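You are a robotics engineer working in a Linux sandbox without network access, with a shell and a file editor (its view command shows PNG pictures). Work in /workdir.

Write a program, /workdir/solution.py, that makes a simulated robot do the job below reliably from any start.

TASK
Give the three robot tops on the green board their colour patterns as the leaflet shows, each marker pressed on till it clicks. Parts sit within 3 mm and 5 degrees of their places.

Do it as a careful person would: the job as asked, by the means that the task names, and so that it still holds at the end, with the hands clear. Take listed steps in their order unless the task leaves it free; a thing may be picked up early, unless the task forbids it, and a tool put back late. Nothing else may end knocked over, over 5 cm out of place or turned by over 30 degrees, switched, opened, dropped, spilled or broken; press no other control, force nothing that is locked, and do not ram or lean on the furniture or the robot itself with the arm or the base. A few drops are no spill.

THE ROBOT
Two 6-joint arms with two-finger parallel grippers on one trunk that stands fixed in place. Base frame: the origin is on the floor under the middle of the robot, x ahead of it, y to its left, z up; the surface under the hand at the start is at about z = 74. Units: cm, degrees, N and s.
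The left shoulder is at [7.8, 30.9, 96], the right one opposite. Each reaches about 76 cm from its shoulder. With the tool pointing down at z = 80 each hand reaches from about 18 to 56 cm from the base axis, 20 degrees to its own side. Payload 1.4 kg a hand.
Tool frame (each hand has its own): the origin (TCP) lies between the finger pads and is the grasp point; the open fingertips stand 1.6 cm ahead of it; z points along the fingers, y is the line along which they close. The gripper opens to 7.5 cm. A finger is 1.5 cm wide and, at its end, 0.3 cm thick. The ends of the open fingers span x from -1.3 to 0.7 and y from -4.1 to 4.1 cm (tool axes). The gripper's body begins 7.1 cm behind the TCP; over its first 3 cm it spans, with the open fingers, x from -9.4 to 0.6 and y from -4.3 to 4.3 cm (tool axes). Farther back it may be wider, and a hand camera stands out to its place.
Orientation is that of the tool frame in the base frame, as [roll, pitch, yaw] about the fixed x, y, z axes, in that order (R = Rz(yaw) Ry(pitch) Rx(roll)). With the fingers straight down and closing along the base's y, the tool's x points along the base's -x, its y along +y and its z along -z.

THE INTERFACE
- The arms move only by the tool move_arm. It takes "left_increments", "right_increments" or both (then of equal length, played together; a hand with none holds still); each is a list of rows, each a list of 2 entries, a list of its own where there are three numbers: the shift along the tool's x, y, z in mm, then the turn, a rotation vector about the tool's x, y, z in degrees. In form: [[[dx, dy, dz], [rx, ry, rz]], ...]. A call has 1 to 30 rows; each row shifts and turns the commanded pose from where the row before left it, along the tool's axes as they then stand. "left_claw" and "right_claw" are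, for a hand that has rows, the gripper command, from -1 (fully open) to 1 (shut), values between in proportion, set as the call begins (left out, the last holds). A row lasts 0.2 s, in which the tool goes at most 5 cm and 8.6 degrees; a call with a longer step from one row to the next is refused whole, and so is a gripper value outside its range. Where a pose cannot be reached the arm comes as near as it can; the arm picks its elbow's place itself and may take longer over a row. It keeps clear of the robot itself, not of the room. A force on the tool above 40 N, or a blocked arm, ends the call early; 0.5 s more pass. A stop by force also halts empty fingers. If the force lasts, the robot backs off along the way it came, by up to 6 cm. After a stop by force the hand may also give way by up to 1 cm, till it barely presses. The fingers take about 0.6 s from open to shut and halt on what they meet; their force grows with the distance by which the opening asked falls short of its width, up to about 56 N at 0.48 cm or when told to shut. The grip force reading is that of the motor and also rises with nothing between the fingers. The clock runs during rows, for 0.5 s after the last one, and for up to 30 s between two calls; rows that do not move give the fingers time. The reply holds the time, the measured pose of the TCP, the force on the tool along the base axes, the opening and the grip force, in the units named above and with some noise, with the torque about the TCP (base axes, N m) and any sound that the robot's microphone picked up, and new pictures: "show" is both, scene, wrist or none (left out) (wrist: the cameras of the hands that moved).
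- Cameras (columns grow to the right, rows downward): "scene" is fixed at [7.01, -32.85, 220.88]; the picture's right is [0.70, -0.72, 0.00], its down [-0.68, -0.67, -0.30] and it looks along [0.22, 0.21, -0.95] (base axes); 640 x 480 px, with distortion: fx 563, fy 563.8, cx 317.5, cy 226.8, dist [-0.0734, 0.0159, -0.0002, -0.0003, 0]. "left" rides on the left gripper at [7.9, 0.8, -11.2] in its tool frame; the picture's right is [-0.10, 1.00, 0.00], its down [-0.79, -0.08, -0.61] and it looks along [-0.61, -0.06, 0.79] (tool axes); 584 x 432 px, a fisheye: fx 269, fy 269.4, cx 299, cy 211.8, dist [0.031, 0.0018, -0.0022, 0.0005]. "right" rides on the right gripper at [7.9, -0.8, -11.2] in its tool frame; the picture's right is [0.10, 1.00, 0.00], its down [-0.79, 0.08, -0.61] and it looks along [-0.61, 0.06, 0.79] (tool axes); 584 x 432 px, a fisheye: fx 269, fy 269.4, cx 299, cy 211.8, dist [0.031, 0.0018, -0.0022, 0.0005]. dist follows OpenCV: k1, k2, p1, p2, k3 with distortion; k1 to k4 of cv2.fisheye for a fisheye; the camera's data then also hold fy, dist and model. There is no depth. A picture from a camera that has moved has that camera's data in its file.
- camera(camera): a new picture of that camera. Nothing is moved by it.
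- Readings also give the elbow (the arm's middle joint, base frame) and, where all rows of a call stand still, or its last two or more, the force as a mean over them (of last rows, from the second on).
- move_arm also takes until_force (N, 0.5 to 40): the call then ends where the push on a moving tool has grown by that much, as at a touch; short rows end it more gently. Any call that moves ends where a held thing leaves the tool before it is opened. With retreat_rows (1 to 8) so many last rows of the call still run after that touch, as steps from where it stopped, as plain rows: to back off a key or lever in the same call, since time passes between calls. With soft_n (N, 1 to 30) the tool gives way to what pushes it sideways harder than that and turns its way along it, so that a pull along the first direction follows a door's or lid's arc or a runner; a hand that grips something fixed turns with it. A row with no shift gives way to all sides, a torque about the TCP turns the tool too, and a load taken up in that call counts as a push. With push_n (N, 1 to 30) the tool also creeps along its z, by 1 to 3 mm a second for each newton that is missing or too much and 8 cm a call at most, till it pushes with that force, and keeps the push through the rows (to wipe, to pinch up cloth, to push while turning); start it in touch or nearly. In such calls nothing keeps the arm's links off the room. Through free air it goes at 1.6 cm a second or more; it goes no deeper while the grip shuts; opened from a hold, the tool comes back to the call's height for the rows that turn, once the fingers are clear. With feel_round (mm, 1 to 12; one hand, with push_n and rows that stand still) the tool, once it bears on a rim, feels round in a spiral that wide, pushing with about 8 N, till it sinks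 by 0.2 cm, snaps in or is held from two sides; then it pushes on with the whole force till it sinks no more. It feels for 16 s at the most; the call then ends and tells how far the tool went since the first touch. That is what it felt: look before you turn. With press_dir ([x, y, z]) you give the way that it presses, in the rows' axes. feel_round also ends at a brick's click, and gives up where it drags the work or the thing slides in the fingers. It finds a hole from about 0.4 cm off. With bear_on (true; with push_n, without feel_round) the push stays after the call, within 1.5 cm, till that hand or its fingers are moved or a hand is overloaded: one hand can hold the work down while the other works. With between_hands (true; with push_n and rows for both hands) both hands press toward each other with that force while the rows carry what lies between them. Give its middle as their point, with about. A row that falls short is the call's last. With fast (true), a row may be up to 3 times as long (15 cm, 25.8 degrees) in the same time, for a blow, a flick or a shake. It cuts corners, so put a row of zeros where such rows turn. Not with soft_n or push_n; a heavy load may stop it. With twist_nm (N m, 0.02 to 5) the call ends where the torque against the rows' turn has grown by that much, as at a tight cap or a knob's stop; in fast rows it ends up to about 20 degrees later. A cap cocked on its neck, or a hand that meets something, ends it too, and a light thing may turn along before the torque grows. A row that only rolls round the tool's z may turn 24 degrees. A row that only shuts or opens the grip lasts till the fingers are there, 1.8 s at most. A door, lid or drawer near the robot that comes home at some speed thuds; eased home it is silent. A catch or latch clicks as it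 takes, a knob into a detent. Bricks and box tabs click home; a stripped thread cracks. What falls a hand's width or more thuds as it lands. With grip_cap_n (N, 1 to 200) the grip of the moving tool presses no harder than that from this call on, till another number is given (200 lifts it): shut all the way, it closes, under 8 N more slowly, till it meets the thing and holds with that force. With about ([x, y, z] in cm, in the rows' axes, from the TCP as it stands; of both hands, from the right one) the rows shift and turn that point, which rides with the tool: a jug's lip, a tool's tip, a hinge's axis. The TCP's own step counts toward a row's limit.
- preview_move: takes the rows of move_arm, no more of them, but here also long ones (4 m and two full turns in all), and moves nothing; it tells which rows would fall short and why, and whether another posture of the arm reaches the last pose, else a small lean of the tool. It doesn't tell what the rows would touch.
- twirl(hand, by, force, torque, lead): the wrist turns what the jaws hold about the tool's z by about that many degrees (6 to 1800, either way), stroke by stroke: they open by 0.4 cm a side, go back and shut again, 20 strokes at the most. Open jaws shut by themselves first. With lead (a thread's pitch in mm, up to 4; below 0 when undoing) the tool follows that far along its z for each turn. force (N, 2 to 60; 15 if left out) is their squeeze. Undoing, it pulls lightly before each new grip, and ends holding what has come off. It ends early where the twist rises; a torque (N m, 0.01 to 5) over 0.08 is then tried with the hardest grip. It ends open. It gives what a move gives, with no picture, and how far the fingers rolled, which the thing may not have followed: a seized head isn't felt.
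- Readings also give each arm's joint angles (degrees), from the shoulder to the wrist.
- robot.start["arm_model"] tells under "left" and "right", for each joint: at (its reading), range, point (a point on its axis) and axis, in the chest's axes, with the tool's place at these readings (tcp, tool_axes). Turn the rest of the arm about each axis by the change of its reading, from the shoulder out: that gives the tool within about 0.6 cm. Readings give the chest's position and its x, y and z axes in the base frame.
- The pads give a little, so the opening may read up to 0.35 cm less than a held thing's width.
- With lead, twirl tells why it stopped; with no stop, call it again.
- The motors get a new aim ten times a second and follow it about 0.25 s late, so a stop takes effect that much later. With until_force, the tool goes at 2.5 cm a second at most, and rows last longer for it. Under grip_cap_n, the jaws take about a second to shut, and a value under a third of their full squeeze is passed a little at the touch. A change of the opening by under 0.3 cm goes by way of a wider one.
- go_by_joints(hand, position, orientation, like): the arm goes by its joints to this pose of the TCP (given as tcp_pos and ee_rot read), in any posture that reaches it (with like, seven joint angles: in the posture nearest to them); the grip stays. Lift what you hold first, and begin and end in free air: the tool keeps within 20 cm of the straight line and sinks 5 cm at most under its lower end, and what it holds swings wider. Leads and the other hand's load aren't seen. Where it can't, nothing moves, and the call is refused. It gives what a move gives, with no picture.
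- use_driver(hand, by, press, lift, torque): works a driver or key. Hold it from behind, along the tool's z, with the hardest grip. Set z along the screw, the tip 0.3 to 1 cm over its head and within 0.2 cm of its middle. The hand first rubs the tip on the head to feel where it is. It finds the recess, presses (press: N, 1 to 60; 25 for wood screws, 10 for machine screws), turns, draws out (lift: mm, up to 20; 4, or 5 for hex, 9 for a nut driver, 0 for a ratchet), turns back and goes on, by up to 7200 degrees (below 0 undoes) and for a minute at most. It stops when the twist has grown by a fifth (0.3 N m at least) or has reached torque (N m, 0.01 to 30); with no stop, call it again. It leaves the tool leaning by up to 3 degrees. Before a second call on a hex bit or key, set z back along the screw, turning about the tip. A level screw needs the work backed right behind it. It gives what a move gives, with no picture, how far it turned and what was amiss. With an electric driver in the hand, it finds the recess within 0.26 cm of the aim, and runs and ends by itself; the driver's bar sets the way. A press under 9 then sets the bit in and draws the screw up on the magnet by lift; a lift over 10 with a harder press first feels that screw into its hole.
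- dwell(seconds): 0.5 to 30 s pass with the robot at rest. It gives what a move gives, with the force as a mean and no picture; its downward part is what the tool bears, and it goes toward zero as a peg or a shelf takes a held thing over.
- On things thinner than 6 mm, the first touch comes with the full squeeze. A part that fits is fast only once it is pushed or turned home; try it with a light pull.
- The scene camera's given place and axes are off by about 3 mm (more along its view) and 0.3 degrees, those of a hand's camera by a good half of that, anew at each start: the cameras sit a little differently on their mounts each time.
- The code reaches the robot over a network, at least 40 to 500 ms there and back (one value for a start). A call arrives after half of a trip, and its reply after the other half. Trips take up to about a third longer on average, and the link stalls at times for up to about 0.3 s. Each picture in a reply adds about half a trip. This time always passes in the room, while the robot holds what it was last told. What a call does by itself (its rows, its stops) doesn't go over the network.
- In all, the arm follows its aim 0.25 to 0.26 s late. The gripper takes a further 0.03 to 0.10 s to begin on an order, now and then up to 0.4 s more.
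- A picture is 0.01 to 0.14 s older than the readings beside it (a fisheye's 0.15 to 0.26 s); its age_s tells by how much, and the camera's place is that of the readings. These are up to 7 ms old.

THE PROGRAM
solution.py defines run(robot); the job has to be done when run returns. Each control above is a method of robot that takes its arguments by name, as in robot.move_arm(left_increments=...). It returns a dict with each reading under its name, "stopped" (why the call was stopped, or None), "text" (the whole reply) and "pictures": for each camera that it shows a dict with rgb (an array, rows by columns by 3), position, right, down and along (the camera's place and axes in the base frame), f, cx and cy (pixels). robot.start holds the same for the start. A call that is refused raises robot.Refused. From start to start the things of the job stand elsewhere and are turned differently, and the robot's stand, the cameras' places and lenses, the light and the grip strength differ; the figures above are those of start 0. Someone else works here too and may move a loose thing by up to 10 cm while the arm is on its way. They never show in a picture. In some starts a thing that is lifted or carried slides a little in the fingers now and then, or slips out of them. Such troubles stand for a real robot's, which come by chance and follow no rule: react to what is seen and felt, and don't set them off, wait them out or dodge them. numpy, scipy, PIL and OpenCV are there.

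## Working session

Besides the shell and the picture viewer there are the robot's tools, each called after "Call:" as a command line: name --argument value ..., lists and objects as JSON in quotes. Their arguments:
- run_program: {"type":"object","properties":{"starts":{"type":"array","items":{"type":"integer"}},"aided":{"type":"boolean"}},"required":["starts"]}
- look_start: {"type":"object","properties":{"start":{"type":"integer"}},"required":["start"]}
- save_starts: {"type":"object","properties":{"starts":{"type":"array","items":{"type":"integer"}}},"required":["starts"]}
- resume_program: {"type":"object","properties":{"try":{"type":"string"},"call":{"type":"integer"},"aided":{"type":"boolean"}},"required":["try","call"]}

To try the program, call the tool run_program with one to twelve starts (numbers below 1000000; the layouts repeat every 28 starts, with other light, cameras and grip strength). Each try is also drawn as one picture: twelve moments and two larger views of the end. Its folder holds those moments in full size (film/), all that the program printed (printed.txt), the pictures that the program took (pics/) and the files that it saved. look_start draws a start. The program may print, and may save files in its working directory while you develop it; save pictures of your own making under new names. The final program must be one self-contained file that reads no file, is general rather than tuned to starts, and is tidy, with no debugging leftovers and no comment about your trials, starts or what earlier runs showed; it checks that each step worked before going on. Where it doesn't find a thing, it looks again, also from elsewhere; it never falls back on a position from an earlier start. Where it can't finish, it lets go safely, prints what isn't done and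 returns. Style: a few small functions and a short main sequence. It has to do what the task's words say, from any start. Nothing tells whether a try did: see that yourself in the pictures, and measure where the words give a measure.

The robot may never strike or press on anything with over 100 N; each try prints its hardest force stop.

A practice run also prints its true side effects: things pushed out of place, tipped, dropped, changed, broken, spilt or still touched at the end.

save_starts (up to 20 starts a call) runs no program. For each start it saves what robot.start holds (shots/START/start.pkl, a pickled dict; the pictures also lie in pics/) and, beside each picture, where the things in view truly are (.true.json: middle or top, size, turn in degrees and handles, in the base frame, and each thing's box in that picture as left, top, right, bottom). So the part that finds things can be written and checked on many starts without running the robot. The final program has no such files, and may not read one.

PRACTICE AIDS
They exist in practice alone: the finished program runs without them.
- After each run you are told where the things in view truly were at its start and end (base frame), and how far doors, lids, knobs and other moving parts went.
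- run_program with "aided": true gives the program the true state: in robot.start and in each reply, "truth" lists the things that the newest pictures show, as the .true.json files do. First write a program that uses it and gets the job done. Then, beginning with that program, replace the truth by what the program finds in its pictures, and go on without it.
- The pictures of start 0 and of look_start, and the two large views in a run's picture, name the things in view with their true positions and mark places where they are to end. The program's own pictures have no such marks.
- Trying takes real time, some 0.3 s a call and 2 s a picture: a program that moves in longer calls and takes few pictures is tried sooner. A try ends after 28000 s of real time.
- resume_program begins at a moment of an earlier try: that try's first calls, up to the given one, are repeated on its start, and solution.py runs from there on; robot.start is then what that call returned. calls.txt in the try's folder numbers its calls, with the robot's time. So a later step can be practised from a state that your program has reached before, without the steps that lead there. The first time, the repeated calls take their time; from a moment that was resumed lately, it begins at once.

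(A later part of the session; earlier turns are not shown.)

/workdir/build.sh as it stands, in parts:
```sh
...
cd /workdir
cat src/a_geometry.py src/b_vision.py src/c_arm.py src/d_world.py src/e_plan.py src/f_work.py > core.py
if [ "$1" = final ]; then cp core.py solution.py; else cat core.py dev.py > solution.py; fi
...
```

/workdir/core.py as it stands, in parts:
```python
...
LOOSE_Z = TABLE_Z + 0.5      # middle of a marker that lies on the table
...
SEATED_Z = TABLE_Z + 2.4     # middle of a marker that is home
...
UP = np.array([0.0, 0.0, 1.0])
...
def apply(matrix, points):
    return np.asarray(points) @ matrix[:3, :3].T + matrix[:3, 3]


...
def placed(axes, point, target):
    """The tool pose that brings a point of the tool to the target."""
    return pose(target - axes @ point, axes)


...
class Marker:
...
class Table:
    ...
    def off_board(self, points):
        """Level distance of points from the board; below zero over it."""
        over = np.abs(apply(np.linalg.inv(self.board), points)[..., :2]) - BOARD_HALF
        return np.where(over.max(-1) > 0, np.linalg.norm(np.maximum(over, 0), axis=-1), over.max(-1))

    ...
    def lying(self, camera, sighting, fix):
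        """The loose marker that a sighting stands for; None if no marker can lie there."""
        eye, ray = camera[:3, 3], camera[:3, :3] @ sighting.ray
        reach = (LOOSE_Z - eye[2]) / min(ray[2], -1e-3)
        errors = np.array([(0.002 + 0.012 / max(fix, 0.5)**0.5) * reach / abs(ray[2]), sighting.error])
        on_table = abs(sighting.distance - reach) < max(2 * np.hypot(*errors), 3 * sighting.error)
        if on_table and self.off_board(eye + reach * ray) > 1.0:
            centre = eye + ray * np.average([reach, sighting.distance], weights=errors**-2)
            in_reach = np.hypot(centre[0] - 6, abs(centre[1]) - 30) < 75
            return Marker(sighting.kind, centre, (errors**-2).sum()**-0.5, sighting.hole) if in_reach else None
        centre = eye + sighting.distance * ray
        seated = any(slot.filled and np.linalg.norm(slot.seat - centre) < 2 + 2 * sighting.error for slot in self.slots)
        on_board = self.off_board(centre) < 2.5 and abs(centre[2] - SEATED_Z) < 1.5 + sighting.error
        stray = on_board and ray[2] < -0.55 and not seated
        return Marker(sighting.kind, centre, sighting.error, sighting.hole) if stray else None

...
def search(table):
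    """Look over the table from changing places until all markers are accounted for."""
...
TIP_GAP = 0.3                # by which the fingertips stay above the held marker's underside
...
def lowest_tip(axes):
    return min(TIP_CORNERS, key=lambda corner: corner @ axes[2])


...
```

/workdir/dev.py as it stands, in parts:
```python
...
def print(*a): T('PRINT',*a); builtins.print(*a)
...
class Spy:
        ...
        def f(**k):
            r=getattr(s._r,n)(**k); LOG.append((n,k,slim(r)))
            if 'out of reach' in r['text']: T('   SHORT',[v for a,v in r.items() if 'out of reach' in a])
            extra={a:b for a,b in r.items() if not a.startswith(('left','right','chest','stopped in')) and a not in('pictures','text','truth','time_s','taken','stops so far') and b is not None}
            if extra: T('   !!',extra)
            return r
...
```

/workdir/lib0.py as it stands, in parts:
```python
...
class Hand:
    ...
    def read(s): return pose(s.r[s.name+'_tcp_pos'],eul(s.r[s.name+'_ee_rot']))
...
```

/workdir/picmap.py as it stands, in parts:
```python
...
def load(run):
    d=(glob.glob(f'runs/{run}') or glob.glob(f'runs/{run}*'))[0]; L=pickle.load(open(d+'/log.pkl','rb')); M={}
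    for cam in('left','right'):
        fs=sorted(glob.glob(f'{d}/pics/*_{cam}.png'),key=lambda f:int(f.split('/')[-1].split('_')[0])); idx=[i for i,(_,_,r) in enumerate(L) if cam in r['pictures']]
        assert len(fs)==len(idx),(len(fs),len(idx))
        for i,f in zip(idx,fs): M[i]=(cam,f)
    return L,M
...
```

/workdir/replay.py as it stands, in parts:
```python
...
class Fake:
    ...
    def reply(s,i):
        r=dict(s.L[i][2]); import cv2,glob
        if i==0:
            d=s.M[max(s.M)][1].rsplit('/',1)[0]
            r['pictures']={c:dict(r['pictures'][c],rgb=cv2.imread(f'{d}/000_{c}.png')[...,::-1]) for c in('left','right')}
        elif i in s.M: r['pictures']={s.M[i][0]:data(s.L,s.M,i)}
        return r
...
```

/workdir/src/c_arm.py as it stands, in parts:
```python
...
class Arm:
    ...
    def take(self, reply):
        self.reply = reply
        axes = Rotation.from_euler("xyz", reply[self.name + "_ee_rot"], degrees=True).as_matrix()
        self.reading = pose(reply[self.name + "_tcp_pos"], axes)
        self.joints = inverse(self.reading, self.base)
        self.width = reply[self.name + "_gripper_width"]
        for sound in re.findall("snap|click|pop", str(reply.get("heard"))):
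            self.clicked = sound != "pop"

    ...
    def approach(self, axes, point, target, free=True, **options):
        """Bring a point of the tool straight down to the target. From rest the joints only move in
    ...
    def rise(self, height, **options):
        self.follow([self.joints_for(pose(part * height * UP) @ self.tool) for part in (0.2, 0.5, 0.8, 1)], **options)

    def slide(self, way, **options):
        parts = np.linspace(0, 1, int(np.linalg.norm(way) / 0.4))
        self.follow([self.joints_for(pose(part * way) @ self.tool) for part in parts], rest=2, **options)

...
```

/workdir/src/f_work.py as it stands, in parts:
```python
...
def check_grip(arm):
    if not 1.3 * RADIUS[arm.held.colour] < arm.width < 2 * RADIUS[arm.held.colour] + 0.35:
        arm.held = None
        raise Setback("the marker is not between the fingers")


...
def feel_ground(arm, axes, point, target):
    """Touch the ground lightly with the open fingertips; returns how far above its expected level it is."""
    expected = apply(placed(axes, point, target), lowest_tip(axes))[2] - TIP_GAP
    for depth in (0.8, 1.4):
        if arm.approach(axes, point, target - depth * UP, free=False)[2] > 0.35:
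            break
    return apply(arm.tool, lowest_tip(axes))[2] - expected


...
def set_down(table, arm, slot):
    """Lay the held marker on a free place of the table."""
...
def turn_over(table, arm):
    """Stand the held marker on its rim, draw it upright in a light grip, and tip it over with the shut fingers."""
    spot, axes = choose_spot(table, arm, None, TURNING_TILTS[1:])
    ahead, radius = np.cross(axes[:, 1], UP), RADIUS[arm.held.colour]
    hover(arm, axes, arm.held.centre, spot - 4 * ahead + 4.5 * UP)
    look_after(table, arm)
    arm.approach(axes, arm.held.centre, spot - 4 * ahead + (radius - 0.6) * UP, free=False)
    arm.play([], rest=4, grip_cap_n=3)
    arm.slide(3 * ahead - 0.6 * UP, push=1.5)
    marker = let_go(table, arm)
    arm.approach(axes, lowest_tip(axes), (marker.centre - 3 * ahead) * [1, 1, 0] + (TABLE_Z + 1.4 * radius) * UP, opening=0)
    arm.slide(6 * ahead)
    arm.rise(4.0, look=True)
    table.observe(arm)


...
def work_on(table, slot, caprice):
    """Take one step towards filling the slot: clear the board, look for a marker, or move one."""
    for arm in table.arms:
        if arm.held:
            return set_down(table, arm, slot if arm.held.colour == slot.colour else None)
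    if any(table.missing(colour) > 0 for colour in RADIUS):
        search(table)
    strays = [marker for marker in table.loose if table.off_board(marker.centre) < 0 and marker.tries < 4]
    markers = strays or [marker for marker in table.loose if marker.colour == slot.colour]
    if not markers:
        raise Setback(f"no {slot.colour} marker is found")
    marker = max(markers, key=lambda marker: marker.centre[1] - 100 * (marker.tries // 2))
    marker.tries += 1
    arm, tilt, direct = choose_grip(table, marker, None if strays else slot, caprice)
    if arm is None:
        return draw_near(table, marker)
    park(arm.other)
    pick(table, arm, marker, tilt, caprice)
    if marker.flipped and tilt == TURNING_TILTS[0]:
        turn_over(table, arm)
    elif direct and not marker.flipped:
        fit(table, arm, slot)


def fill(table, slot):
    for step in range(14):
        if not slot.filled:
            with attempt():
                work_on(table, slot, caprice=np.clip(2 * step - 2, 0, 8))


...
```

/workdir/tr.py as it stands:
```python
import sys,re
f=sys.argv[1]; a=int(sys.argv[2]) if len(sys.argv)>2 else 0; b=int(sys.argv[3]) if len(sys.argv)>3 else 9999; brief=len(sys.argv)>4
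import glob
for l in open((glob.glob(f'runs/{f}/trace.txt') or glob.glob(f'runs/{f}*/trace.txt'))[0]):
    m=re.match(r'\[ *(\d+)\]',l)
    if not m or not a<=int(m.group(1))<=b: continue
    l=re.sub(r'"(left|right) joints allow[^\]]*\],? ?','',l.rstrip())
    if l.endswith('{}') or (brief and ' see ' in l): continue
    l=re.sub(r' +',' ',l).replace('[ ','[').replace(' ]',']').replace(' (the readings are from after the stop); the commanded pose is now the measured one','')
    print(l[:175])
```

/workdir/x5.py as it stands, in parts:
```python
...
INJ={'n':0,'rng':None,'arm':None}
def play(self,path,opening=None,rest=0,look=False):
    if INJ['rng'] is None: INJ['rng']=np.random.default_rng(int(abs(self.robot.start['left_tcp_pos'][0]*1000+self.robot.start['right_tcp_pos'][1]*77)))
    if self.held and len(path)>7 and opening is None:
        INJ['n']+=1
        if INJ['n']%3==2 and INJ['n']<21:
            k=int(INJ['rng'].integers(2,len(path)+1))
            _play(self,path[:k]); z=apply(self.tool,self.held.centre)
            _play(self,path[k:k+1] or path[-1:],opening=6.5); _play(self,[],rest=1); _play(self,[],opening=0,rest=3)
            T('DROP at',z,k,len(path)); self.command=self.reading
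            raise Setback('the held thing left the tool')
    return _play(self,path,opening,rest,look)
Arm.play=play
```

View /workdir/tmp/s.png

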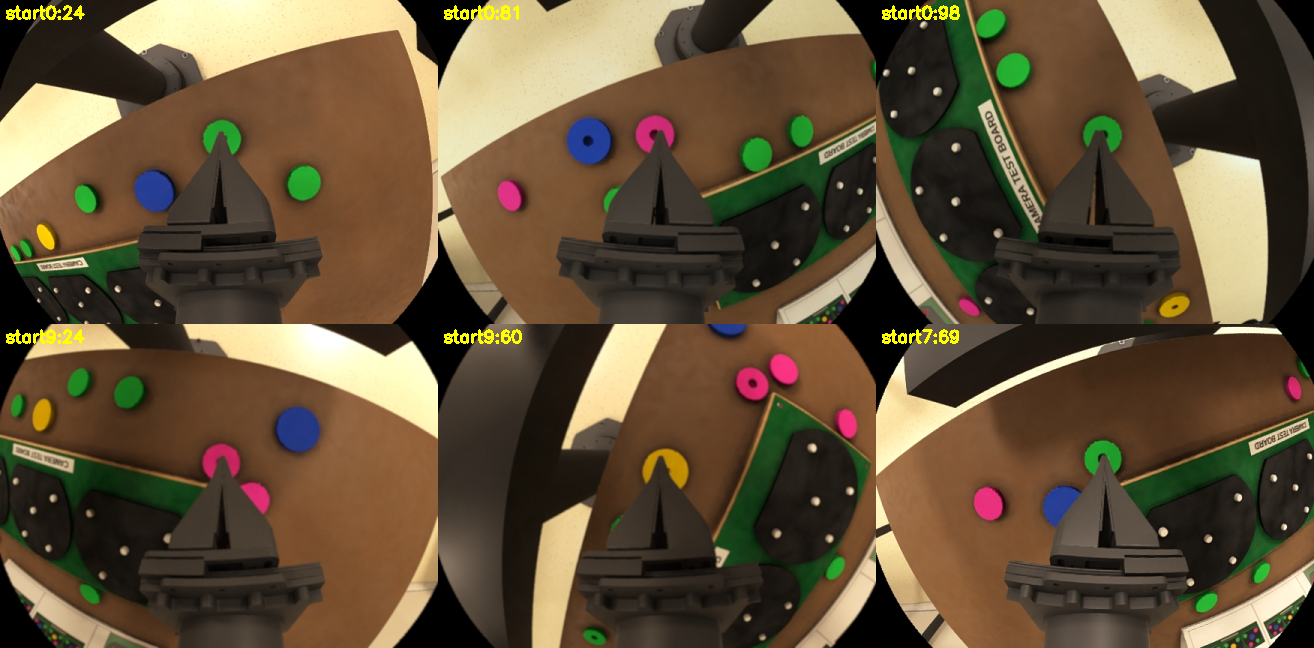

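```bash
cd /workdir && python tr.py 024_start7 36 66 | cut -c1-170; python tr.py 024_start7 560 670 | grep "pick\|PRINT\|DROP\| m " | cut -c1-170 | head -20
```

```text
[36] DROP at [46.02 20.6 80.77] 8 9
[36] PRINT Setback: the held thing left the tool.
[36] set_down
[38] appr free z 78.00 miss [-0.11 -0.03 0.24] F [-3.76, -0.47, 0.81]
[38] PRINT Setback: the marker is not between the fingers.
[38] search {'green': 1, 'pink': 0, 'blue': 0, 'yellow': 0}
[40] see r fix 26 shown 12 jump 0.22 w 0.52
[41] see r fix 17 shown 5 jump 0.50 w 0.52
[42] see r fix 11 shown 5 jump 0.30 w 0.52
[43] see r fix 21 shown 7 jump 0.24 w 0.52
[45] see l fix 23 shown 12 jump 0.27 w 0.6
[45] pick left green [46.71 20.65 74.83] tilt 5 t=137.0
[47] appr free z 77.83 miss [0.09 -0.02 0.51] F [-5.81, 1.11, 0.77]
[47] see l fix 5 shown 1 jump 0.38 w 5.8 m [46.71 20.65 74.83] e 1.53 UNSEEN off [-0.18 -0.26 3.67] F [-5.81, 1.11, 0.77] true [45.5, 20.5, 76.4] 0
[47] PRINT Setback: a green marker is not where it was.
[47] search {'green': 1, 'pink': 0, 'blue': 0, 'yellow': 0}
[49] see r fix 24 shown 11 jump 0.59 w 0.52
[50] see r fix 19 shown 6 jump 0.44 w 0.52
[51] see r fix 8 shown 4 jump 0.39 w 0.52
[52] see r fix 18 shown 7 jump 0.42 w 0.52
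[54] see l fix 23 shown 12 jump 0.17 w 0.52
[54] pick left green [46.9 20.84 74.66] tilt 12 t=170.2
[56] appr free z 77.66 miss [0.04 0.02 0.08] F [-5.27, 0.7, 0.63]
[56] see l fix 5 shown 2 jump 0.36 w 5.76 m [45.76 20.49 76.35] e 0.28 off [1.07 0.06 1.52] F [-5.27, 0.7, 0.63] true [45.5, 20.5, 76.4] 0
[56] PRINT Setback: a green marker lies elsewhere than planned.
[56] pick left green [45.76 20.49 76.35] tilt 5 t=177.7
[58] appr free z 79.35 miss [-0.04 0.06 0.05] F [-5.46, 1.31, 0.42]
[58] see l fix 11 shown 4 jump 0.16 w 5.76 m [45.75 20.76 76.61] e 0.33 off [0.04 -0.36 2.74] F [-5.46, 1.31, 0.42] true [45.5, 20.5, 76.4] 0
[59] appr free z 78.21 miss [0.06 -0.02 0.1] F [-5.42, 0.99, 0.47]
[60] appr TOUCH z 75.81 miss [0.09 -0.11 0.15] F [-5.25, 1.17, 1.62]
[61] appr TOUCH z 75.21 miss [-0.02 0.18 0.69] F [-6.4, 1.36, 4.32]
[61] ground -0.41
[62] appr free z 76.20 miss [0.18 -0.08 0.22] F [-4.73, 0.92, 1.35]
[63] appr free z 76.20 miss [-0.06 0.03 -0.05] F [-5.01, 1.42, 1.03]
[64] set_down
[66] appr free z 78.00 miss [-0.12 0. 0.06] F [-4.56, -0.59, 1.01]
[66] see l fix 9 shown 2 jump 0.22 w 3.83 held [-0.26 -0.05 1.42] t 4.8 sc 1.000 off [40.07 28.87 77.82] F [-4.56, -0.59, 1.01] true [39.8, 28.8, 77.9] 0
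[572] pick right pink [57.43 -38.77 74.4] tilt 12 t=1828.5
[574] see r fix 2 shown 2 jump 0.27 w 5.85 m [57.36 -38.87 74.51] e 0.19 off [-0.11 0.15 2.94] F [-8.49, 1.17, 0.75] true [57.9, -38.7, 74.5] 0
[601] pick right pink [25.66 -45.79 74.52] tilt 12 t=1915.9
[603] see r fix 3 shown 3 jump 0.50 w 5.78 m [25.73 -45.92 74.49] e 0.17 off [-0.34 0.33 2.98] F [-3.13, 2.2, 0.83] true [26.5, -46.0, 74.5] 0
[626] pick right green [42.06 -36.68 74.47] tilt 12 t=1990.9
[628] see r fix 5 shown 1 jump 0.11 w 5.82 m [42.12 -36.67 74.5] e 0.14 off [-0.07 -0.04 2.9] F [-4.96, 0.53, 1.21] true [42.8, -36.7, 74.5] 0
[651] pick right pink [50.71 -48.13 74.48] tilt 12 t=2068.2
[653] see r fix 1 shown 1 jump 0.32 w 5.76 m [50.86 -48.08 74.54] e 0.22 off [-0.15 -0.07 2.84] F [-7.08, 2.54, 0.63] true [51.5, -47.8, 74.5] 0
[668] PRINT Not done: the pink marker at the near left of the left top.
```

```bash
cd /workdir && n=$(grep "40 N" runs/024_start7/trace.txt | head -1 | sed 's/\[ *\([0-9]*\)\].*/\1/'); python tr.py 024_start7 $((n-14)) $((n+8)) | cut -c1-170; python tr.py 024_start7 392 572 | grep "pick\|PRINT\|DROP\| m " | cut -c1-170 | head -16
```

```text
[61] appr TOUCH z 75.21 miss [-0.02 0.18 0.69] F [-6.4, 1.36, 4.32]
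[61] ground -0.41
[62] appr free z 76.20 miss [0.18 -0.08 0.22] F [-4.73, 0.92, 1.35]
[63] appr free z 76.20 miss [-0.06 0.03 -0.05] F [-5.01, 1.42, 1.03]
[64] set_down
[66] appr free z 78.00 miss [-0.12 0. 0.06] F [-4.56, -0.59, 1.01]
[66] see l fix 9 shown 2 jump 0.22 w 3.83 held [-0.26 -0.05 1.42] t 4.8 sc 1.000 off [40.07 28.87 77.82] F [-4.56, -0.59, 1.01] true [39.8, 28.8, 77.9] 0
[67] appr TOUCH z 74.41 miss [-0.07 -0.03 0.05] F [-3.93, -0.57, 1.14]
[67] let_go
[70] see l fix 9 shown 2 jump 0.16 w 5.35
[70] pick left green [40.05 28.97 74.49] tilt 20 t=230.0
[72] appr free z 77.49 miss [-0.03 -0.07 -0.08] F [-3.62, -0.66, 1.18]
[72] see l fix 13 shown 2 jump 0.11 w 5.78 m [40.04 29. 74.49] e 0.12 off [-0.07 -0.02 2.98] F [-3.62, -0.66, 1.18] true [39.8, 28.9, 74.5] 0
[73] appr free z 76.09 miss [-0.08 0.06 -0.02] F [-3.88, -0.49, 1.18]
[74] appr TOUCH z 73.69 miss [-0.18 0.1 0.31] F [-7.17, 0.24, 8.14]
[75] !! {'stopped': 'stopped in row 6 (left hand): the force on the tool passed its limit at 40 N'}
[75] PRINT Setback: stopped in row 6 (left hand): the force on the tool passed its limit at 40 N.
[75] pick left green [40.04 29. 74.49] tilt 5 t=243.5
[77] appr free z 77.49 miss [0.02 -0. -0.21] F [-4.12, -0.23, 1.13]
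[77] see l fix 12 shown 4 jump 0.15 w 5.76 m [40.09 29. 74.5] e 0.10 off [0.11 0.04 2.85] F [-4.12, -0.23, 1.13] true [39.8, 28.9, 74.5] 0
[78] appr free z 76.10 miss [-0.07 0.02 0.09] F [-4.2, -0.29, 0.91]
[79] appr TOUCH z 73.70 miss [-0.23 0.14 0.41] F [-5.44, -0.17, 5.07]
[79] ground -0.08
[80] appr free z 74.41 miss [-0.04 0.02 -0.03] F [-4.11, -0.32, 1.9]
[81] fit far left of the left top [45.41 17.75 76.4]
[83] appr free z 78.60 miss [0.11 -0.03 -0.01] F [-6.06, 1.39, 0.35]
[83] see l fix 15 shown 4 jump 0.12 w 3.84 held [-0.08 -0.05 1.45] t 4.8 sc 1.000 off [0.04 -0.07 2.06] F [-6.06, 1.39, 0.35] true [45.2, 17.7, 78.5] 0
[392] DROP at [40.83 9.98 81.16] 11 16
[392] PRINT Setback: the held thing left the tool.
[394] PRINT Setback: the marker is not between the fingers.
[405] pick right pink [24.78 3.44 74.49] tilt 12 t=1259.8
[407] see r fix 7 shown 1 jump 0.78 w 5.8 m [24.73 3.53 74.51] e 0.13 off [0.74 -0.3 3.21] F [-1.9, -4.56, 0.98] true [24.8, 3.3, 74.5] 0
[431] pick right green [21.38 10.78 74.51] tilt -22 t=1341.1
[433] see r fix 11 shown 3 jump 0.69 w 5.78 m [21.41 10.79 74.54] e 0.10 off [0.88 -0.1 2.99] F [-3.79, -6.0, 1.07] true [21.4, 10.4, 74.5] 0
[441] DROP at [23.62 10.21 80.02] 5 27
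[441] PRINT Setback: the held thing left the tool.
[443] PRINT Setback: the marker is not between the fingers.
[451] pick right pink [40.54 9.94 76.94] tilt 20 t=1439.4
[453] see r fix 5 shown 1 jump 0.71 w 5.82 m [40.54 9.94 76.94] e 0.82 UNSEEN off [0.32 -0.94 2.49] F [-4.93, -6.68, 0.28] true [40.6, 9.9, 76.9] 165
[453] PRINT Setback: a pink marker is not where it was.
[463] pick right green [23.4 9.94 74.51] tilt -4 t=1482.0
[465] see r fix 6 shown 1 jump 0.84 w 5.8 m [23.33 9.98 74.52] e 0.13 off [0.91 -0.33 3.05] F [-2.37, -6.01, 0.91] true [23.3, 9.7, 74.5] 0
[479] pick left pink [40.48 9.31 77.59] tilt 12 t=1501.2
```

```bash
cd /workdir && cat > an51.py <<'E'
import re,glob,sys,numpy as np
rows=[]
for d in sorted(sum([glob.glob(f'runs/{p}_*') for p in sys.argv[1:]],[])):
    ls=open(d+'/trace.txt').read().split('\n')
    for i,l in enumerate(ls):
        if ' ground ' in l:
            g=float(l.split()[-1]); seq=[]
            j=i-1
            while 'appr' in ls[j]:
                m=re.search(r'appr (\w+) z ([\d.]+) miss \[([^\]]*)\] F \[([^\]]*)\]',ls[j]); seq.insert(0,(m.group(1),float(m.group(3).split()[2]),np.array(m.group(4).split(','),float))); j-=1
            t=[s for s in seq if s[0]=='TOUCH']; f=[s for s in seq if s[0]=='free'][-1]
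            rows.append((len(t),t[0][1],t[0][2][2]-f[2][2],t[-1][1],t[-1][2][2]-f[2][2],g,t[0][2][2]))
R=np.array(rows); np.set_printoptions(precision=2,suppress=True,linewidth=170)
print(len(R),(R[:,0]==2).sum())
print('one: miss',np.percentile(R[R[:,0]==1,1],[0,10,50,90,100]),'dF',np.percentile(R[R[:,0]==1,2],[0,10,50,90,100]),'g',np.percentile(R[R[:,0]==1,5],[0,10,50,90,100]))
T=R[R[:,0]==2]; T=T[np.argsort(T[:,2])]
print('two: miss1 dF1 miss2 dF2 ground, ground had it stopped at first')
for k in range(0,len(T),max(len(T)//14,1)): print(T[k,1:6],round(T[k,1]-0.5,2))
print(T[-3:,1:6])
E
python an51.py 019 020 023 024
```

```text
678 101
one: miss [0.35 0.41 0.56 0.8  1.13] dF [ 0.65  2.2   4.3   9.43 24.34] g [-0.15 -0.09  0.06  0.3   0.62]
two: miss1 dF1 miss2 dF2 ground, ground had it stopped at first
[ 0.19  0.    0.59  4.33 -0.51] -0.31
[ 0.1   0.57  0.33  3.39 -0.77] -0.4
[ 0.2   0.77  0.49  2.64 -0.62] -0.3
[ 0.15  1.15  0.69  3.85 -0.41] -0.35
[ 0.19  1.42  0.77  3.41 -0.33] -0.31
[ 0.29  1.83  0.86  3.89 -0.24] -0.21
[ 0.21  2.07  0.8   3.84 -0.3 ] -0.29
[ 0.32  2.37  0.84  5.68 -0.25] -0.18
[ 0.15  2.78  0.69  9.75 -0.41] -0.35
[ 0.32  3.27  0.88  7.76 -0.22] -0.18
[ 0.21  3.63  0.81 12.83 -0.29] -0.29
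[ 0.33  4.    0.92  9.88 -0.18] -0.17
[ 0.28  4.5   0.83 12.86 -0.26] -0.22
[ 0.35  5.3   0.92 12.04 -0.17] -0.15
[ 0.24  6.3   0.73 18.82 -0.36] -0.26
[[ 0.24  6.3   0.73 18.82 -0.36]
 [ 0.34  6.38  0.79 17.37 -0.3 ]
 [ 0.32  8.27  0.93 21.75 -0.17]]
```

```bash
cd /workdir && python - <<'E'
def sub(f,a,b):
    s=open(f).read(); assert s.count(a)==1,(f,a,s.count(a)); open(f,'w').write(s.replace(a,b))
f='src/c_arm.py'
sub(f,"""        self.width = reply[self.name + "_gripper_width"]
""","""        self.width, self.lift = reply[self.name + "_gripper_width"], reply[self.name + "_wrist_force"][2]
""")
f='src/f_work.py'
sub(f,"""    expected = apply(placed(axes, point, target), lowest_tip(axes))[2] - TIP_GAP
    for depth in (0.8, 1.4):
        if arm.approach(axes, point, target - depth * UP, free=False)[2] > 0.35:
""","""    expected, unloaded = apply(placed(axes, point, target), lowest_tip(axes))[2] - TIP_GAP, arm.lift
    for depth in (0.8, 1.2, 1.6):
        if arm.approach(axes, point, target - depth * UP, free=False)[2] > 0.35 or arm.lift > unloaded + 3.5:
""")
sub(f,"""    arm.slide(6 * ahead)
    arm.rise(4.0, look=True)""","""    arm.slide(6 * ahead)
    arm.rise(4.0, opening=7, look=True)""")
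sub(f,"""        if arm.held:
            return set_down(""","""        if arm.held:
            check_grip(arm)
            return set_down(""")
sub(f,"elif direct and not marker.flipped:","elif direct and not marker.flipped and marker.centre[2] < LOOSE_Z + 0.5:")
sub(f,"for step in range(14):","for step in range(24):")
f='src/d_world.py'
sub(f,"""        on_board = self.off_board(centre) < 2.5 and abs(centre[2] - SEATED_Z) < 1.5 + sighting.error
        stray = on_board and ray[2] < -0.55 and not seated
        return Marker(sighting.kind, centre, sighting.error, sighting.hole) if stray else None""",
"""        raised = abs(centre[2] - SEATED_Z) < 1.5 + sighting.error and self.off_board(centre) < 25 and ray[2] < -0.55
        return Marker(sighting.kind, centre, sighting.error, sighting.hole) if raised and not seated else None""")
E
python - <<'E'
import pickle,numpy as np
L=pickle.load(open('/workdir/runs/023_start28/log.pkl','rb'))
d=[np.array(r['left_wrist_force'])-r['left_mean force'] for _,k,r in L if 'left_mean force' in r and 'left_increments' in k]
print(np.std(d,0),np.abs(d).max(0),len(d))
E
./build.sh; cp core.py old/core_027.py; cat core.py dev.py x5.py > solution.py; sed -i 's/def play(self,path,opening=None,rest=0,look=False):/def play(self,path,opening=None,rest=0,look=False,**o):/; s/return _play(self,path,opening,rest,look)/return _play(self,path,opening,rest,look,**o)/; s/and opening is None:/and opening is None and len(path)!=7 and self.tool[2,3]>74.3 and not (abs(self.polar(self.tool)[4]+29)<6 and self.held.tilt>44):/; s/INJ\[.n.\]<21/INJ["n"]<15/' x5.py; cat core.py dev.py x5.py > solution.py; python -c "import solution"; cat x5.py | head -12
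```

```text
[0.74154693 0.58691703 0.64466812] [2.65 1.76 1.99] 81

# ---- injected drops (development only)
_play=Arm.play
INJ={'n':0,'rng':None,'arm':None}
def play(self,path,opening=None,rest=0,look=False,**o):
    if INJ['rng'] is None: INJ['rng']=np.random.default_rng(int(abs(self.robot.start['left_tcp_pos'][0]*1000+self.robot.start['right_tcp_pos'][1]*77)))
    if self.held and len(path)>7 and opening is None and len(path)!=7 and self.tool[2,3]>74.3 and not (abs(self.polar(self.tool)[4]+29)<6 and self.held.tilt>44):
        INJ['n']+=1
        if INJ['n']%3==2 and INJ["n"]<15:
            k=int(INJ['rng'].integers(2,len(path)+1))
            _play(self,path[:k]); z=apply(self.tool,self.held.centre)
            _play(self,path[k:k+1] or path[-1:],opening=6.5); _play(self,[],rest=1); _play(self,[],opening=0,rest=3)
```

Call:
run_program --starts '[0,3,5,7,9,21,12,26]' --aided true

```text
start 0: the program ran to its end; ended at 1044 s after 377 calls; force stops 0; side effects: none; picture: runs/027_start0/film.png
truly, at the start (base frame, cm): team marker middle [53.2, -42.1, 74.5], turned -161.0 degrees; number marker middle [56.9, 24.0, 74.5], turned -93.0 degrees; number marker middle [37.5, -26.9, 74.5], turned 98.0 degrees; number marker middle [59.7, 32.0, 74.5], turned 24.0 degrees; number marker middle [45.4, -41.8, 74.5], turned -48.0 degrees; team marker middle [35.6, -8.8, 74.5], turned -75.0 degrees; number marker middle [32.1, 5.9, 74.5], turned -42.0 degrees; number marker middle [37.5, -43.5, 74.5], turned 116.0 degrees; number marker middle [62.6, 7.8, 74.5], turned -57.0 degrees; number marker middle [39.2, 33.2, 74.5], turned -177.0 degrees; team marker middle [34.2, 16.6, 74.5], turned 41.0 degrees; number marker middle [36.8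, -19.5, 74.5], turned -27.0 degrees; number marker middle [32.1, -57.7, 74.5], turned 1.0 degrees; number marker middle [47.2, 22.2, 74.5], turned -76.0 degrees; number marker middle [66.0, -39.0, 74.5], turned 48.0 degrees
truly, at the end (base frame, cm): team marker middle [49.8, -27.3, 76.4], turned -133.0 degrees; number marker middle [55.3, 5.8, 76.4], turned -112.0 degrees; number marker middle [46.3, -14.5, 76.4], turned 123.0 degrees; number marker middle [55.3, 12.8, 76.4], turned 3.0 degrees; number marker middle [55.3, -30.8, 76.4], turned -33.0 degrees; team marker middle [49.8, -9.0, 76.4], turned -75.0 degrees; number marker middle [55.3, -12.5, 76.4], turned -100.0 degrees; number marker middle [46.3, -21.8, 76.4], turned 131.0 degrees; number marker middle [55.3, -5.5, 76.4], turned -101.0 degrees; number marker middle [46.3, 3.8, 76.4], turned -92.0 degrees; team marker middle [49.8, 9.3, 76.4], turned 42.0 degrees; number marker middle [46.3, -3.5, 76.4], turned 36.0 degrees; number marker middle [46.3, -32.8, 76.4], turned 55.0 degrees; number marker middle [46.3, 14.8, 76.4], turned 96.0 degrees; number marker middle [55.3, -23.8, 76.4], turned 63.0 degrees
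Setback: the held thing left the tool.
Setback: the marker is not between the fingers.
Setback: the held thing left the tool.
Setback: the marker is not between the fingers.
Setback: the held thing left the tool.
Setback: the marker is not between the fingers.
Setback: the held thing left the tool.
Setback: the marker is not between the fingers.
Setback: the held thing left the tool.
Setback: the marker is not between the fingers.
Setback: a green marker lies elsewhere than planned.
{'search': 6, 'pick': 25, 'fit': 19, 'press': 15, 'let_go': 19, 'set_down': 4, 'turn_over': 1} real 1461 pics 107

start 3: the program ran to its end; ended at 1287 s after 427 calls; force stops 0; side effects: none; picture: runs/027_start3/film.png
truly, at the start (base frame, cm): team marker middle [43.7, -55.8, 74.5], turned -159.0 degrees; number marker middle [41.2, 17.5, 74.5], turned 51.0 degrees; number marker middle [63.9, -60.0, 74.5], turned 102.0 degrees; number marker middle [56.6, 18.9, 74.5], turned 153.0 degrees; number marker middle [60.7, -44.4, 74.5], turned 56.0 degrees; team marker middle [31.7, 20.9, 74.5], turned 146.0 degrees; number marker middle [50.2, 30.7, 74.5], turned 121.0 degrees; number marker middle [37.2, -23.8, 74.5], turned 100.0 degrees; number marker middle [48.7, 22.5, 74.5], turned 116.0 degrees; team marker middle [65.2, 25.9, 74.5], turned -35.0 degrees; number marker middle [45.5, -44.6, 74.5], turned 77.0 degrees; number marker middle [29.7, -33.1, 74.5], turned -12.0 degrees; number marker middle [33.0, -8.8, 74.5], turned -74.0 degrees; number marker middle [53.3, -47.9, 74.5], turned 11.0 degrees; leaflet middle [73.3, -14.7, 87.3], turned -79.0 degrees
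truly, at the end (base frame, cm): team marker middle [49.8, -32.3, 76.4], turned -128.0 degrees; number marker middle [55.3, 0.8, 76.4], turned 80.0 degrees; number marker middle [46.3, -26.8, 76.4], turned 134.0 degrees; number marker middle [46.3, -1.2, 76.4], turned 86.0 degrees; number marker middle [55.3, -35.8, 76.4], turned 74.0 degrees; team marker middle [49.8, -14.0, 76.4], turned 114.0 degrees; number marker middle [55.3, -17.5, 76.4], turned 49.0 degrees; number marker middle [46.3, -8.5, 76.4], turned 97.0 degrees; number marker middle [46.3, 9.8, 76.4], turned 80.0 degrees; number marker middle [55.3, 7.8, 76.4], turned 131.0 degrees; team marker middle [49.8, 4.3, 76.4], turned -61.0 degrees; number marker middle [46.3, -19.5, 76.4], turned 171.0 degrees; number marker middle [55.3, -28.8, 76.4], turned 26.0 degrees; number marker middle [55.3, -10.5, 76.4], turned -71.0 degrees; number marker middle [46.3, -37.8, 76.4], turned 41.0 degrees
Setback: the held thing left the tool.
Setback: the marker is not between the fingers.
Setback: the marker is not between the fingers.
Setback: the held thing left the tool.
Setback: the marker is not between the fingers.
Setback: the held thing left the tool.
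Setback: the marker is not between the fingers.
Setback: the held thing left the tool.
Setback: the marker is not between the fingers.
Setback: the held thing left the tool.
Setback: the marker is not between the fingers.
{'search': 7, 'pick': 25, 'fit': 18, 'press': 18, 'let_go': 19, 'draw_near': 1, 'set_down': 4, 'turn_over': 2} real 1676 pics 113

start 5: the program ran to its end; ended at 965 s after 334 calls; force stops 0; side effects: none; picture: runs/027_start5/film.png
truly, at the start (base frame, cm): team marker middle [29.9, -2.2, 74.5], turned 163.0 degrees; number marker middle [44.2, 51.0, 74.5], turned -131.0 degrees; number marker middle [37.4, -47.3, 74.5], turned 103.0 degrees; number marker middle [37.7, 41.2, 74.5], turned 27.0 degrees; number marker middle [52.8, -32.0, 74.5], turned -167.0 degrees; team marker middle [35.3, -11.3, 74.5], turned -23.0 degrees; number marker middle [35.1, 19.2, 74.5], turned -105.0 degrees; number marker middle [71.0, -27.8, 74.5], turned -138.0 degrees; number marker middle [49.5, 38.8, 74.5], turned -164.0 degrees; number marker middle [62.7, 21.0, 74.5], turned -119.0 degrees; team marker middle [38.2, 31.4, 74.5], turned 124.0 degrees; number marker middle [35.7, -36.4, 74.5], turned 74.0 degrees; number marker middle [29.3, -21.9, 74.5], turned 111.0 degrees; number marker middle [28.1, 16.1, 74.5], turned -55.0 degrees; number marker middle [63.2, -34.2, 74.5], turned -153.0 degrees
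truly, at the end (base frame, cm): team marker middle [49.8, -17.3, 76.4], turned 129.0 degrees; number marker middle [55.3, 15.8, 76.4], turned -177.0 degrees; number marker middle [46.3, -11.8, 76.4], turned 125.0 degrees; number marker middle [55.3, 22.8, 76.4], turned -27.0 degrees; number marker middle [55.3, -20.8, 76.4], turned -153.0 degrees; team marker middle [49.8, 1.0, 76.4], turned -17.0 degrees; number marker middle [55.3, -2.5, 76.4], turned -146.0 degrees; number marker middle [46.3, 6.5, 76.4], turned -53.0 degrees; number marker middle [46.3, 24.8, 76.4], turned 157.0 degrees; number marker middle [46.3, 13.8, 76.4], turned -102.0 degrees; team marker middle [49.8, 19.3, 76.4], turned 128.0 degrees; number marker middle [46.3, -4.5, 76.4], turned 117.0 degrees; number marker middle [55.3, -13.8, 76.4], turned 90.0 degrees; number marker middle [55.3, 4.5, 76.4], turned -50.0 degrees; number marker middle [46.3, -22.8, 76.4], turned -139.0 degrees
Setback: the held thing left the tool.
Setback: the marker is not between the fingers.
Setback: the held thing left the tool.
Setback: the marker is not between the fingers.
Setback: the held thing left the tool.
Setback: the marker is not between the fingers.
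Setback: the held thing left the tool.
Setback: the marker is not between the fingers.
Setback: the held thing left the tool.
Setback: the marker is not between the fingers.
{'pick': 21, 'fit': 19, 'press': 18, 'let_go': 16, 'search': 5, 'set_down': 2} real 1303 pics 89

start 7: the program ran to its end; ended at 1111 s after 375 calls; force stops 0; side effects: none; picture: runs/027_start7/film.png
truly, at the start (base frame, cm): team marker middle [30.1, -37.3, 74.5], turned -160.0 degrees; number marker middle [35.7, 33.7, 74.5], turned -40.0 degrees; number marker middle [42.8, -36.7, 74.5], turned -19.0 degrees; number marker middle [52.4, 25.0, 74.5], turned 138.0 degrees; number marker middle [57.9, -38.7, 74.5], turned -66.0 degrees; team marker middle [25.0, -7.7, 74.5], turned 81.0 degrees; number marker middle [21.2, 19.5, 74.5], turned -6.0 degrees; number marker middle [52.7, -23.2, 74.5], turned -63.0 degrees; number marker middle [24.8, 3.3, 74.5], turned -125.0 degrees; number marker middle [21.4, 10.4, 74.5], turned -148.0 degrees; team marker middle [21.5, 28.9, 74.5], turned -156.0 degrees; number marker middle [53.4, -11.5, 74.5], turned -172.0 degrees; number marker middle [26.5, -46.0, 74.5], turned 139.0 degrees; number marker middle [24.6, 37.1, 74.5], turned 133.0 degrees; number marker middle [51.5, -47.8, 74.5], turned 34.0 degrees; leaflet middle [69.8, -8.7, 87.3], turned -99.0 degrees
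truly, at the end (base frame, cm): team marker middle [39.8, -22.3, 76.4], turned -119.0 degrees; number marker middle [36.3, 19.8, 76.4], turned -119.0 degrees; number marker middle [36.3, -16.8, 76.4], turned -26.0 degrees; number marker middle [45.3, 17.8, 76.4], turned -178.0 degrees; number marker middle [45.3, -0.5, 76.4], turned 41.0 degrees; team marker middle [39.8, -4.0, 76.4], turned 68.0 degrees; number marker middle [36.3, 8.8, 76.4], turned 44.0 degrees; number marker middle [36.3, -9.5, 76.4], turned -36.0 degrees; number marker middle [45.3, -18.8, 76.4], turned -172.0 degrees; number marker middle [45.3, -7.5, 76.4], turned -130.0 degrees; team marker middle [39.8, 14.3, 76.4], turned -178.0 degrees; number marker middle [36.3, 1.5, 76.4], turned -127.0 degrees; number marker middle [45.3, -25.8, 76.4], turned -146.0 degrees; number marker middle [45.3, 10.8, 76.4], turned 36.0 degrees; number marker middle [36.3, -27.8, 76.4], turned 90.0 degrees
Setback: the held thing left the tool.
Setback: the marker is not between the fingers.
Setback: a green marker lies elsewhere than planned.
Setback: the marker is not between the fingers.
Setback: the held thing left the tool.
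Setback: the marker is not between the fingers.
Setback: the held thing left the tool.
Setback: the marker is not between the fingers.
Setback: the held thing left the tool.
Setback: the marker is not between the fingers.
Setback: the held thing left the tool.
Setback: the marker is not between the fingers.
{'pick': 25, 'fit': 20, 'press': 16, 'let_go': 18, 'search': 6, 'set_down': 3} real 1512 pics 102

start 9: the program ran to its end; ended at 891 s after 335 calls; force stops 0; side effects: none; picture: runs/027_start9/film.png
truly, at the start (base frame, cm): team marker middle [31.1, -20.9, 74.5], turned -136.0 degrees; number marker middle [54.6, 35.2, 74.5], turned 158.0 degrees; number marker middle [55.7, -40.2, 74.5], turned -98.0 degrees; number marker middle [57.0, 11.8, 74.5], turned -127.0 degrees; number marker middle [58.0, -20.8, 74.5], turned 154.0 degrees; team marker middle [29.9, -0.1, 74.5], turned -9.0 degrees; number marker middle [25.8, 16.0, 74.5], turned 126.0 degrees; number marker middle [46.3, -32.2, 74.5], turned -105.0 degrees; number marker middle [47.2, 31.4, 74.5], turned -115.0 degrees; number marker middle [24.9, 7.0, 74.5], turned 78.0 degrees; team marker middle [26.4, 36.1, 74.5], turned 121.0 degrees; number marker middle [28.7, -9.1, 74.5], turned -96.0 degrees; number marker middle [36.2, -42.2, 74.5], turned 58.0 degrees; number marker middle [35.2, 32.8, 74.5], turned 109.0 degrees; number marker middle [27.5, -31.6, 74.5], turned -146.0 degrees
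truly, at the end (base frame, cm): team marker middle [44.8, -17.3, 76.4], turned -138.0 degrees; number marker middle [50.3, 15.8, 76.4], turned 104.0 degrees; number marker middle [41.3, -11.8, 76.4], turned -59.0 degrees; number marker middle [41.3, 13.8, 76.4], turned -122.0 degrees; number marker middle [50.3, -13.8, 76.4], turned 164.0 degrees; team marker middle [44.8, 1.0, 76.4], turned -22.0 degrees; number marker middle [50.3, 22.8, 76.4], turned 169.0 degrees; number marker middle [41.3, -4.5, 76.4], turned -82.0 degrees; number marker middle [50.3, 4.5, 76.4], turned 104.0 degrees; number marker middle [50.3, -2.5, 76.4], turned 33.0 degrees; team marker middle [44.8, 19.3, 76.4], turned 49.0 degrees; number marker middle [41.3, 6.5, 76.4], turned -70.0 degrees; number marker middle [41.3, -22.8, 76.4], turned 91.0 degrees; number marker middle [41.3, 24.8, 76.4], turned 46.0 degrees; number marker middle [50.3, -20.8, 76.4], turned -80.0 degrees
Setback: the held thing left the tool.
Setback: the marker is not between the fingers.
Setback: the held thing left the tool.
Setback: the marker is not between the fingers.
Setback: the held thing left the tool.
Setback: the marker is not between the fingers.
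Setback: the held thing left the tool.
Setback: the marker is not between the fingers.
Setback: the held thing left the tool.
Setback: the marker is not between the fingers.
{'pick': 22, 'fit': 20, 'press': 16, 'let_go': 17, 'search': 5, 'set_down': 2} real 1255 pics 93

start 21: the program ran to its end; ended at 997 s after 357 calls; force stops 0; side effects: none; picture: runs/027_start21/film.png
truly, at the start (base frame, cm): team marker middle [28.6, -21.6, 74.5], turned 123.0 degrees; number marker middle [44.8, 27.9, 74.5], turned 132.0 degrees; number marker middle [27.7, -41.8, 74.5], turned 79.0 degrees; number marker middle [60.1, 40.7, 74.5], turned -175.0 degrees; number marker middle [57.1, -16.8, 74.5], turned 172.0 degrees; team marker middle [30.7, -13.1, 74.5], turned -106.0 degrees; number marker middle [28.1, 14.1, 74.5], turned 91.0 degrees; number marker middle [50.3, -34.0, 74.5], turned -136.0 degrees; number marker middle [24.7, 20.5, 74.5], turned 74.0 degrees; number marker middle [25.3, -3.2, 74.5], turned -69.0 degrees; team marker middle [32.6, 28.1, 74.5], turned -2.0 degrees; number marker middle [23.0, -12.9, 74.5], turned 65.0 degrees; number marker middle [26.5, -31.6, 74.5], turned 145.0 degrees; number marker middle [29.5, 3.8, 74.5], turned 87.0 degrees; number marker middle [48.0, -45.1, 74.5], turned -13.0 degrees; leaflet middle [74.4, -2.4, 87.3], turned -97.0 degrees
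truly, at the end (base frame, cm): team marker middle [44.8, -22.3, 76.4], turned 104.0 degrees; number marker middle [50.3, 10.8, 76.4], turned 162.0 degrees; number marker middle [41.3, -16.8, 76.4], turned 108.0 degrees; number marker middle [50.3, 17.8, 76.4], turned 178.0 degrees; number marker middle [50.3, -18.8, 76.4], turned -178.0 degrees; team marker middle [44.8, -4.0, 76.4], turned 121.0 degrees; number marker middle [41.3, 8.8, 76.4], turned 155.0 degrees; number marker middle [41.3, -9.5, 76.4], turned -22.0 degrees; number marker middle [41.3, 19.8, 76.4], turned 121.0 degrees; number marker middle [50.3, -7.5, 76.4], turned 79.0 degrees; team marker middle [44.8, 14.3, 76.4], turned -20.0 degrees; number marker middle [41.3, 1.5, 76.4], turned 102.0 degrees; number marker middle [50.3, -25.8, 76.4], turned -155.0 degrees; number marker middle [50.3, -0.5, 76.4], turned 66.0 degrees; number marker middle [41.3, -27.8, 76.4], turned 20.0 degrees
Setback: the held thing left the tool.
Setback: the marker is not between the fingers.
Setback: the held thing left the tool.
Setback: the marker is not between the fingers.
Setback: the held thing left the tool.
Setback: the marker is not between the fingers.
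Setback: the held thing left the tool.
Setback: the marker is not between the fingers.
Setback: the held thing left the tool.
Setback: the marker is not between the fingers.
{'pick': 23, 'fit': 20, 'press': 17, 'let_go': 18, 'search': 5, 'set_down': 1, 'turn_over': 2} real 1338 pics 100

start 12: the program ran to its end; ended at 1068 s after 390 calls; force stops 0; side effects: none; picture: runs/027_start12/film.png
truly, at the start (base frame, cm): team marker middle [35.3, -7.1, 74.5], turned -90.0 degrees; number marker middle [44.7, 49.8, 74.5], turned -16.0 degrees; number marker middle [51.4, -37.8, 74.5], turned 31.0 degrees; number marker middle [61.5, 33.5, 74.5], turned 150.0 degrees; number marker middle [44.1, -40.0, 74.5], turned 161.0 degrees; team marker middle [35.4, 4.4, 74.5], turned -50.0 degrees; number marker middle [34.5, 36.4, 74.5], turned -142.0 degrees; number marker middle [56.8, -25.9, 74.5], turned 176.0 degrees; number marker middle [62.8, 48.0, 74.5], turned -107.0 degrees; number marker middle [33.0, 19.3, 74.5], turned -167.0 degrees; team marker middle [35.6, 12.4, 74.5], turned -7.0 degrees; number marker middle [36.7, -30.2, 74.5], turned -101.0 degrees; number marker middle [36.1, -22.3, 74.5], turned 101.0 degrees; number marker middle [52.9, 39.4, 74.5], turned -51.0 degrees; number marker middle [64.0, -36.1, 74.5], turned -53.0 degrees
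truly, at the end (base frame, cm): team marker middle [49.8, -12.3, 76.4], turned -106.0 degrees; number marker middle [55.3, 20.8, 76.4], turned -52.0 degrees; number marker middle [46.3, -6.8, 76.4], turned 30.0 degrees; number marker middle [46.3, 18.8, 76.4], turned 141.0 degrees; number marker middle [46.3, -17.8, 76.4], turned -167.0 degrees; team marker middle [49.8, 6.0, 76.4], turned -38.0 degrees; number marker middle [55.3, 27.8, 76.4], turned 149.0 degrees; number marker middle [46.3, 11.5, 76.4], turned -123.0 degrees; number marker middle [46.3, 29.8, 76.4], turned 165.0 degrees; number marker middle [55.3, 2.5, 76.4], turned -175.0 degrees; team marker middle [49.8, 24.3, 76.4], turned 16.0 degrees; number marker middle [46.3, 0.5, 76.4], turned -64.0 degrees; number marker middle [55.3, -8.8, 76.4], turned 109.0 degrees; number marker middle [55.3, 9.5, 76.4], turned -84.0 degrees; number marker middle [55.3, -15.8, 76.4], turned -31.0 degrees
Setback: the held thing left the tool.
Setback: the marker is not between the fingers.
Setback: the held thing left the tool.
Setback: the marker is not between the fingers.
Setback: the hole was not found at the near left of the left top.
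Setback: the held thing left the tool.
Setback: the marker is not between the fingers.
Setback: a pink marker lies elsewhere than planned.
Setback: the held thing left the tool.
Setback: the marker is not between the fingers.
Setback: the held thing left the tool.
Setback: the marker is not between the fingers.
{'pick': 24, 'fit': 21, 'press': 23, 'let_go': 18, 'search': 5, 'set_down': 3} real 1495 pics 116

start 26: the program ran to its end; ended at 953 s after 358 calls; force stops 0; side effects: none; picture: runs/027_start26/film.png
truly, at the start (base frame, cm): team marker middle [29.4, -19.3, 74.5], turned -88.0 degrees; number marker middle [48.8, 42.2, 74.5], turned -103.0 degrees; number marker middle [30.8, -35.3, 74.5], turned 77.0 degrees; number marker middle [64.8, 23.3, 74.5], turned -91.0 degrees; number marker middle [52.7, -44.1, 74.5], turned -58.0 degrees; team marker middle [36.0, 17.3, 74.5], turned -46.0 degrees; number marker middle [31.0, 10.0, 74.5], turned -89.0 degrees; number marker middle [38.4, -46.8, 74.5], turned 86.0 degrees; number marker middle [36.0, 37.4, 74.5], turned -39.0 degrees; number marker middle [37.5, -7.4, 74.5], turned 175.0 degrees; team marker middle [33.6, 3.1, 74.5], turned -99.0 degrees; number marker middle [30.2, -7.6, 74.5], turned -98.0 degrees; number marker middle [37.1, -21.7, 74.5], turned -22.0 degrees; number marker middle [31.4, 28.1, 74.5], turned -129.0 degrees; number marker middle [34.3, -28.8, 74.5], turned -161.0 degrees
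truly, at the end (base frame, cm): team marker middle [49.8, -22.3, 76.4], turned -107.0 degrees; number marker middle [55.3, 10.8, 76.4], turned -140.0 degrees; number marker middle [46.3, -9.5, 76.4], turned 127.0 degrees; number marker middle [55.3, 17.8, 76.4], turned -97.0 degrees; number marker middle [46.3, -27.8, 76.4], turned -28.0 degrees; team marker middle [49.8, -4.0, 76.4], turned -60.0 degrees; number marker middle [46.3, 8.8, 76.4], turned -48.0 degrees; number marker middle [46.3, -16.8, 76.4], turned 102.0 degrees; number marker middle [46.3, 19.8, 76.4], turned -68.0 degrees; number marker middle [46.3, 1.5, 76.4], turned -173.0 degrees; team marker middle [49.8, 14.3, 76.4], turned -75.0 degrees; number marker middle [55.3, -7.5, 76.4], turned -126.0 degrees; number marker middle [55.3, -18.8, 76.4], turned -22.0 degrees; number marker middle [55.3, -0.5, 76.4], turned 157.0 degrees; number marker middle [55.3, -25.8, 76.4], turned -158.0 degrees
Setback: the held thing left the tool.
Setback: the marker is not between the fingers.
Setback: the held thing left the tool.
Setback: the marker is not between the fingers.
Setback: the held thing left the tool.
Setback: the marker is not between the fingers.
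Setback: the held thing left the tool.
Setback: the marker is not between the fingers.
Setback: the held thing left the tool.
Setback: the marker is not between the fingers.
{'pick': 23, 'fit': 20, 'press': 17, 'let_go': 18, 'search': 5, 'set_down': 3} real 1363 pics 96
```

```bash
cd /workdir && for s in 0 3 5 7 9 21 12 26; do echo "$s drops $(grep -c DROP runs/027_start$s/trace.txt) snaps $(grep -c snap runs/027_start$s/trace.txt) pops $(grep -c "'pop" runs/027_start$s/trace.txt) notdone $(grep -c 'Not done' runs/027_start$s/trace.txt)"; done; python - <<'E'
import pickle
L=pickle.load(open('/workdir/runs/024_start11/log.pkl','rb'))
for i in (241,242,243,244): print(i,L[i][2]['left_gripper_width'],L[i][2]['stopped'])
E
python tr.py 027_start12 0 999 | grep -B14 "hole was not" | cut -c1-175 | grep -v "press$"
```

```text
0 drops 5 snaps 15 pops 0 notdone 0
3 drops 5 snaps 15 pops 0 notdone 0
5 drops 5 snaps 15 pops 0 notdone 0
7 drops 5 snaps 15 pops 0 notdone 0
9 drops 5 snaps 15 pops 0 notdone 0
21 drops 5 snaps 15 pops 0 notdone 0
12 drops 5 snaps 15 pops 0 notdone 0
26 drops 5 snaps 15 pops 0 notdone 0
241 5.75 None
242 0.0 stopped in row 5 (left hand): the held thing left the tool; the commanded pose is now the measured one
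243 0.0 None
244 0.0 None
[120] see l fix 10 shown 1 jump 0.21 w 3.91 held [-0.22 -0.14 1.09] t 26.1 sc 0.993 off [-0.31 -0.1 0.64] F [-4.87, 0.0, 5.56] true [46.0, 29.7, 77.1] 7
[121] appr free z 77.70 miss [0.07 -0.02 -0.05] F [-4.32, -0.43, 1.22]
[122] appr TOUCH z 76.70 miss [-0.05 0.03 0.36] F [-5.86, -0.16, 4.07]
[123] see l fix 10 shown 1 jump 0.03 w 3.91 held [-0.3 -0.14 1.21] t 26.1 sc 0.995 off [-0.02 -0.05 0.57] F [-2.24, -0.37, 4.51] true [46.1, 29.7, 77.1] 7
[124] appr free z 77.70 miss [-0.01 0. 0.03] F [-4.42, -0.27, 1.35]
[125] appr TOUCH z 76.70 miss [0.06 0.06 0.27] F [-6.04, -0.48, 4.21]
[126] see l fix 11 shown 1 jump 0.05 w 3.91 held [-0.26 -0.14 1.15] t 26.1 sc 0.994 off [-0.2 -0.16 0.61] F [-2.26, -0.25, 5.0] true [46.0, 29.6, 77.1] 7
[127] appr free z 77.70 miss [0.04 0.02 0.01] F [-4.51, -0.53, 1.36]
[128] appr TOUCH z 76.70 miss [0.15 0.08 0.33] F [-6.2, -0.68, 3.9]
[129] see l fix 10 shown 1 jump 0.04 w 3.91 held [-0.22 -0.14 1.09] t 26.1 sc 0.994 off [-0.12 -0.2 0.64] F [-3.19, 0.07, 4.56] true [46.2, 29.6, 77.1] 7
[129] PRINT Setback: the hole was not found at the near left of the left top.
```

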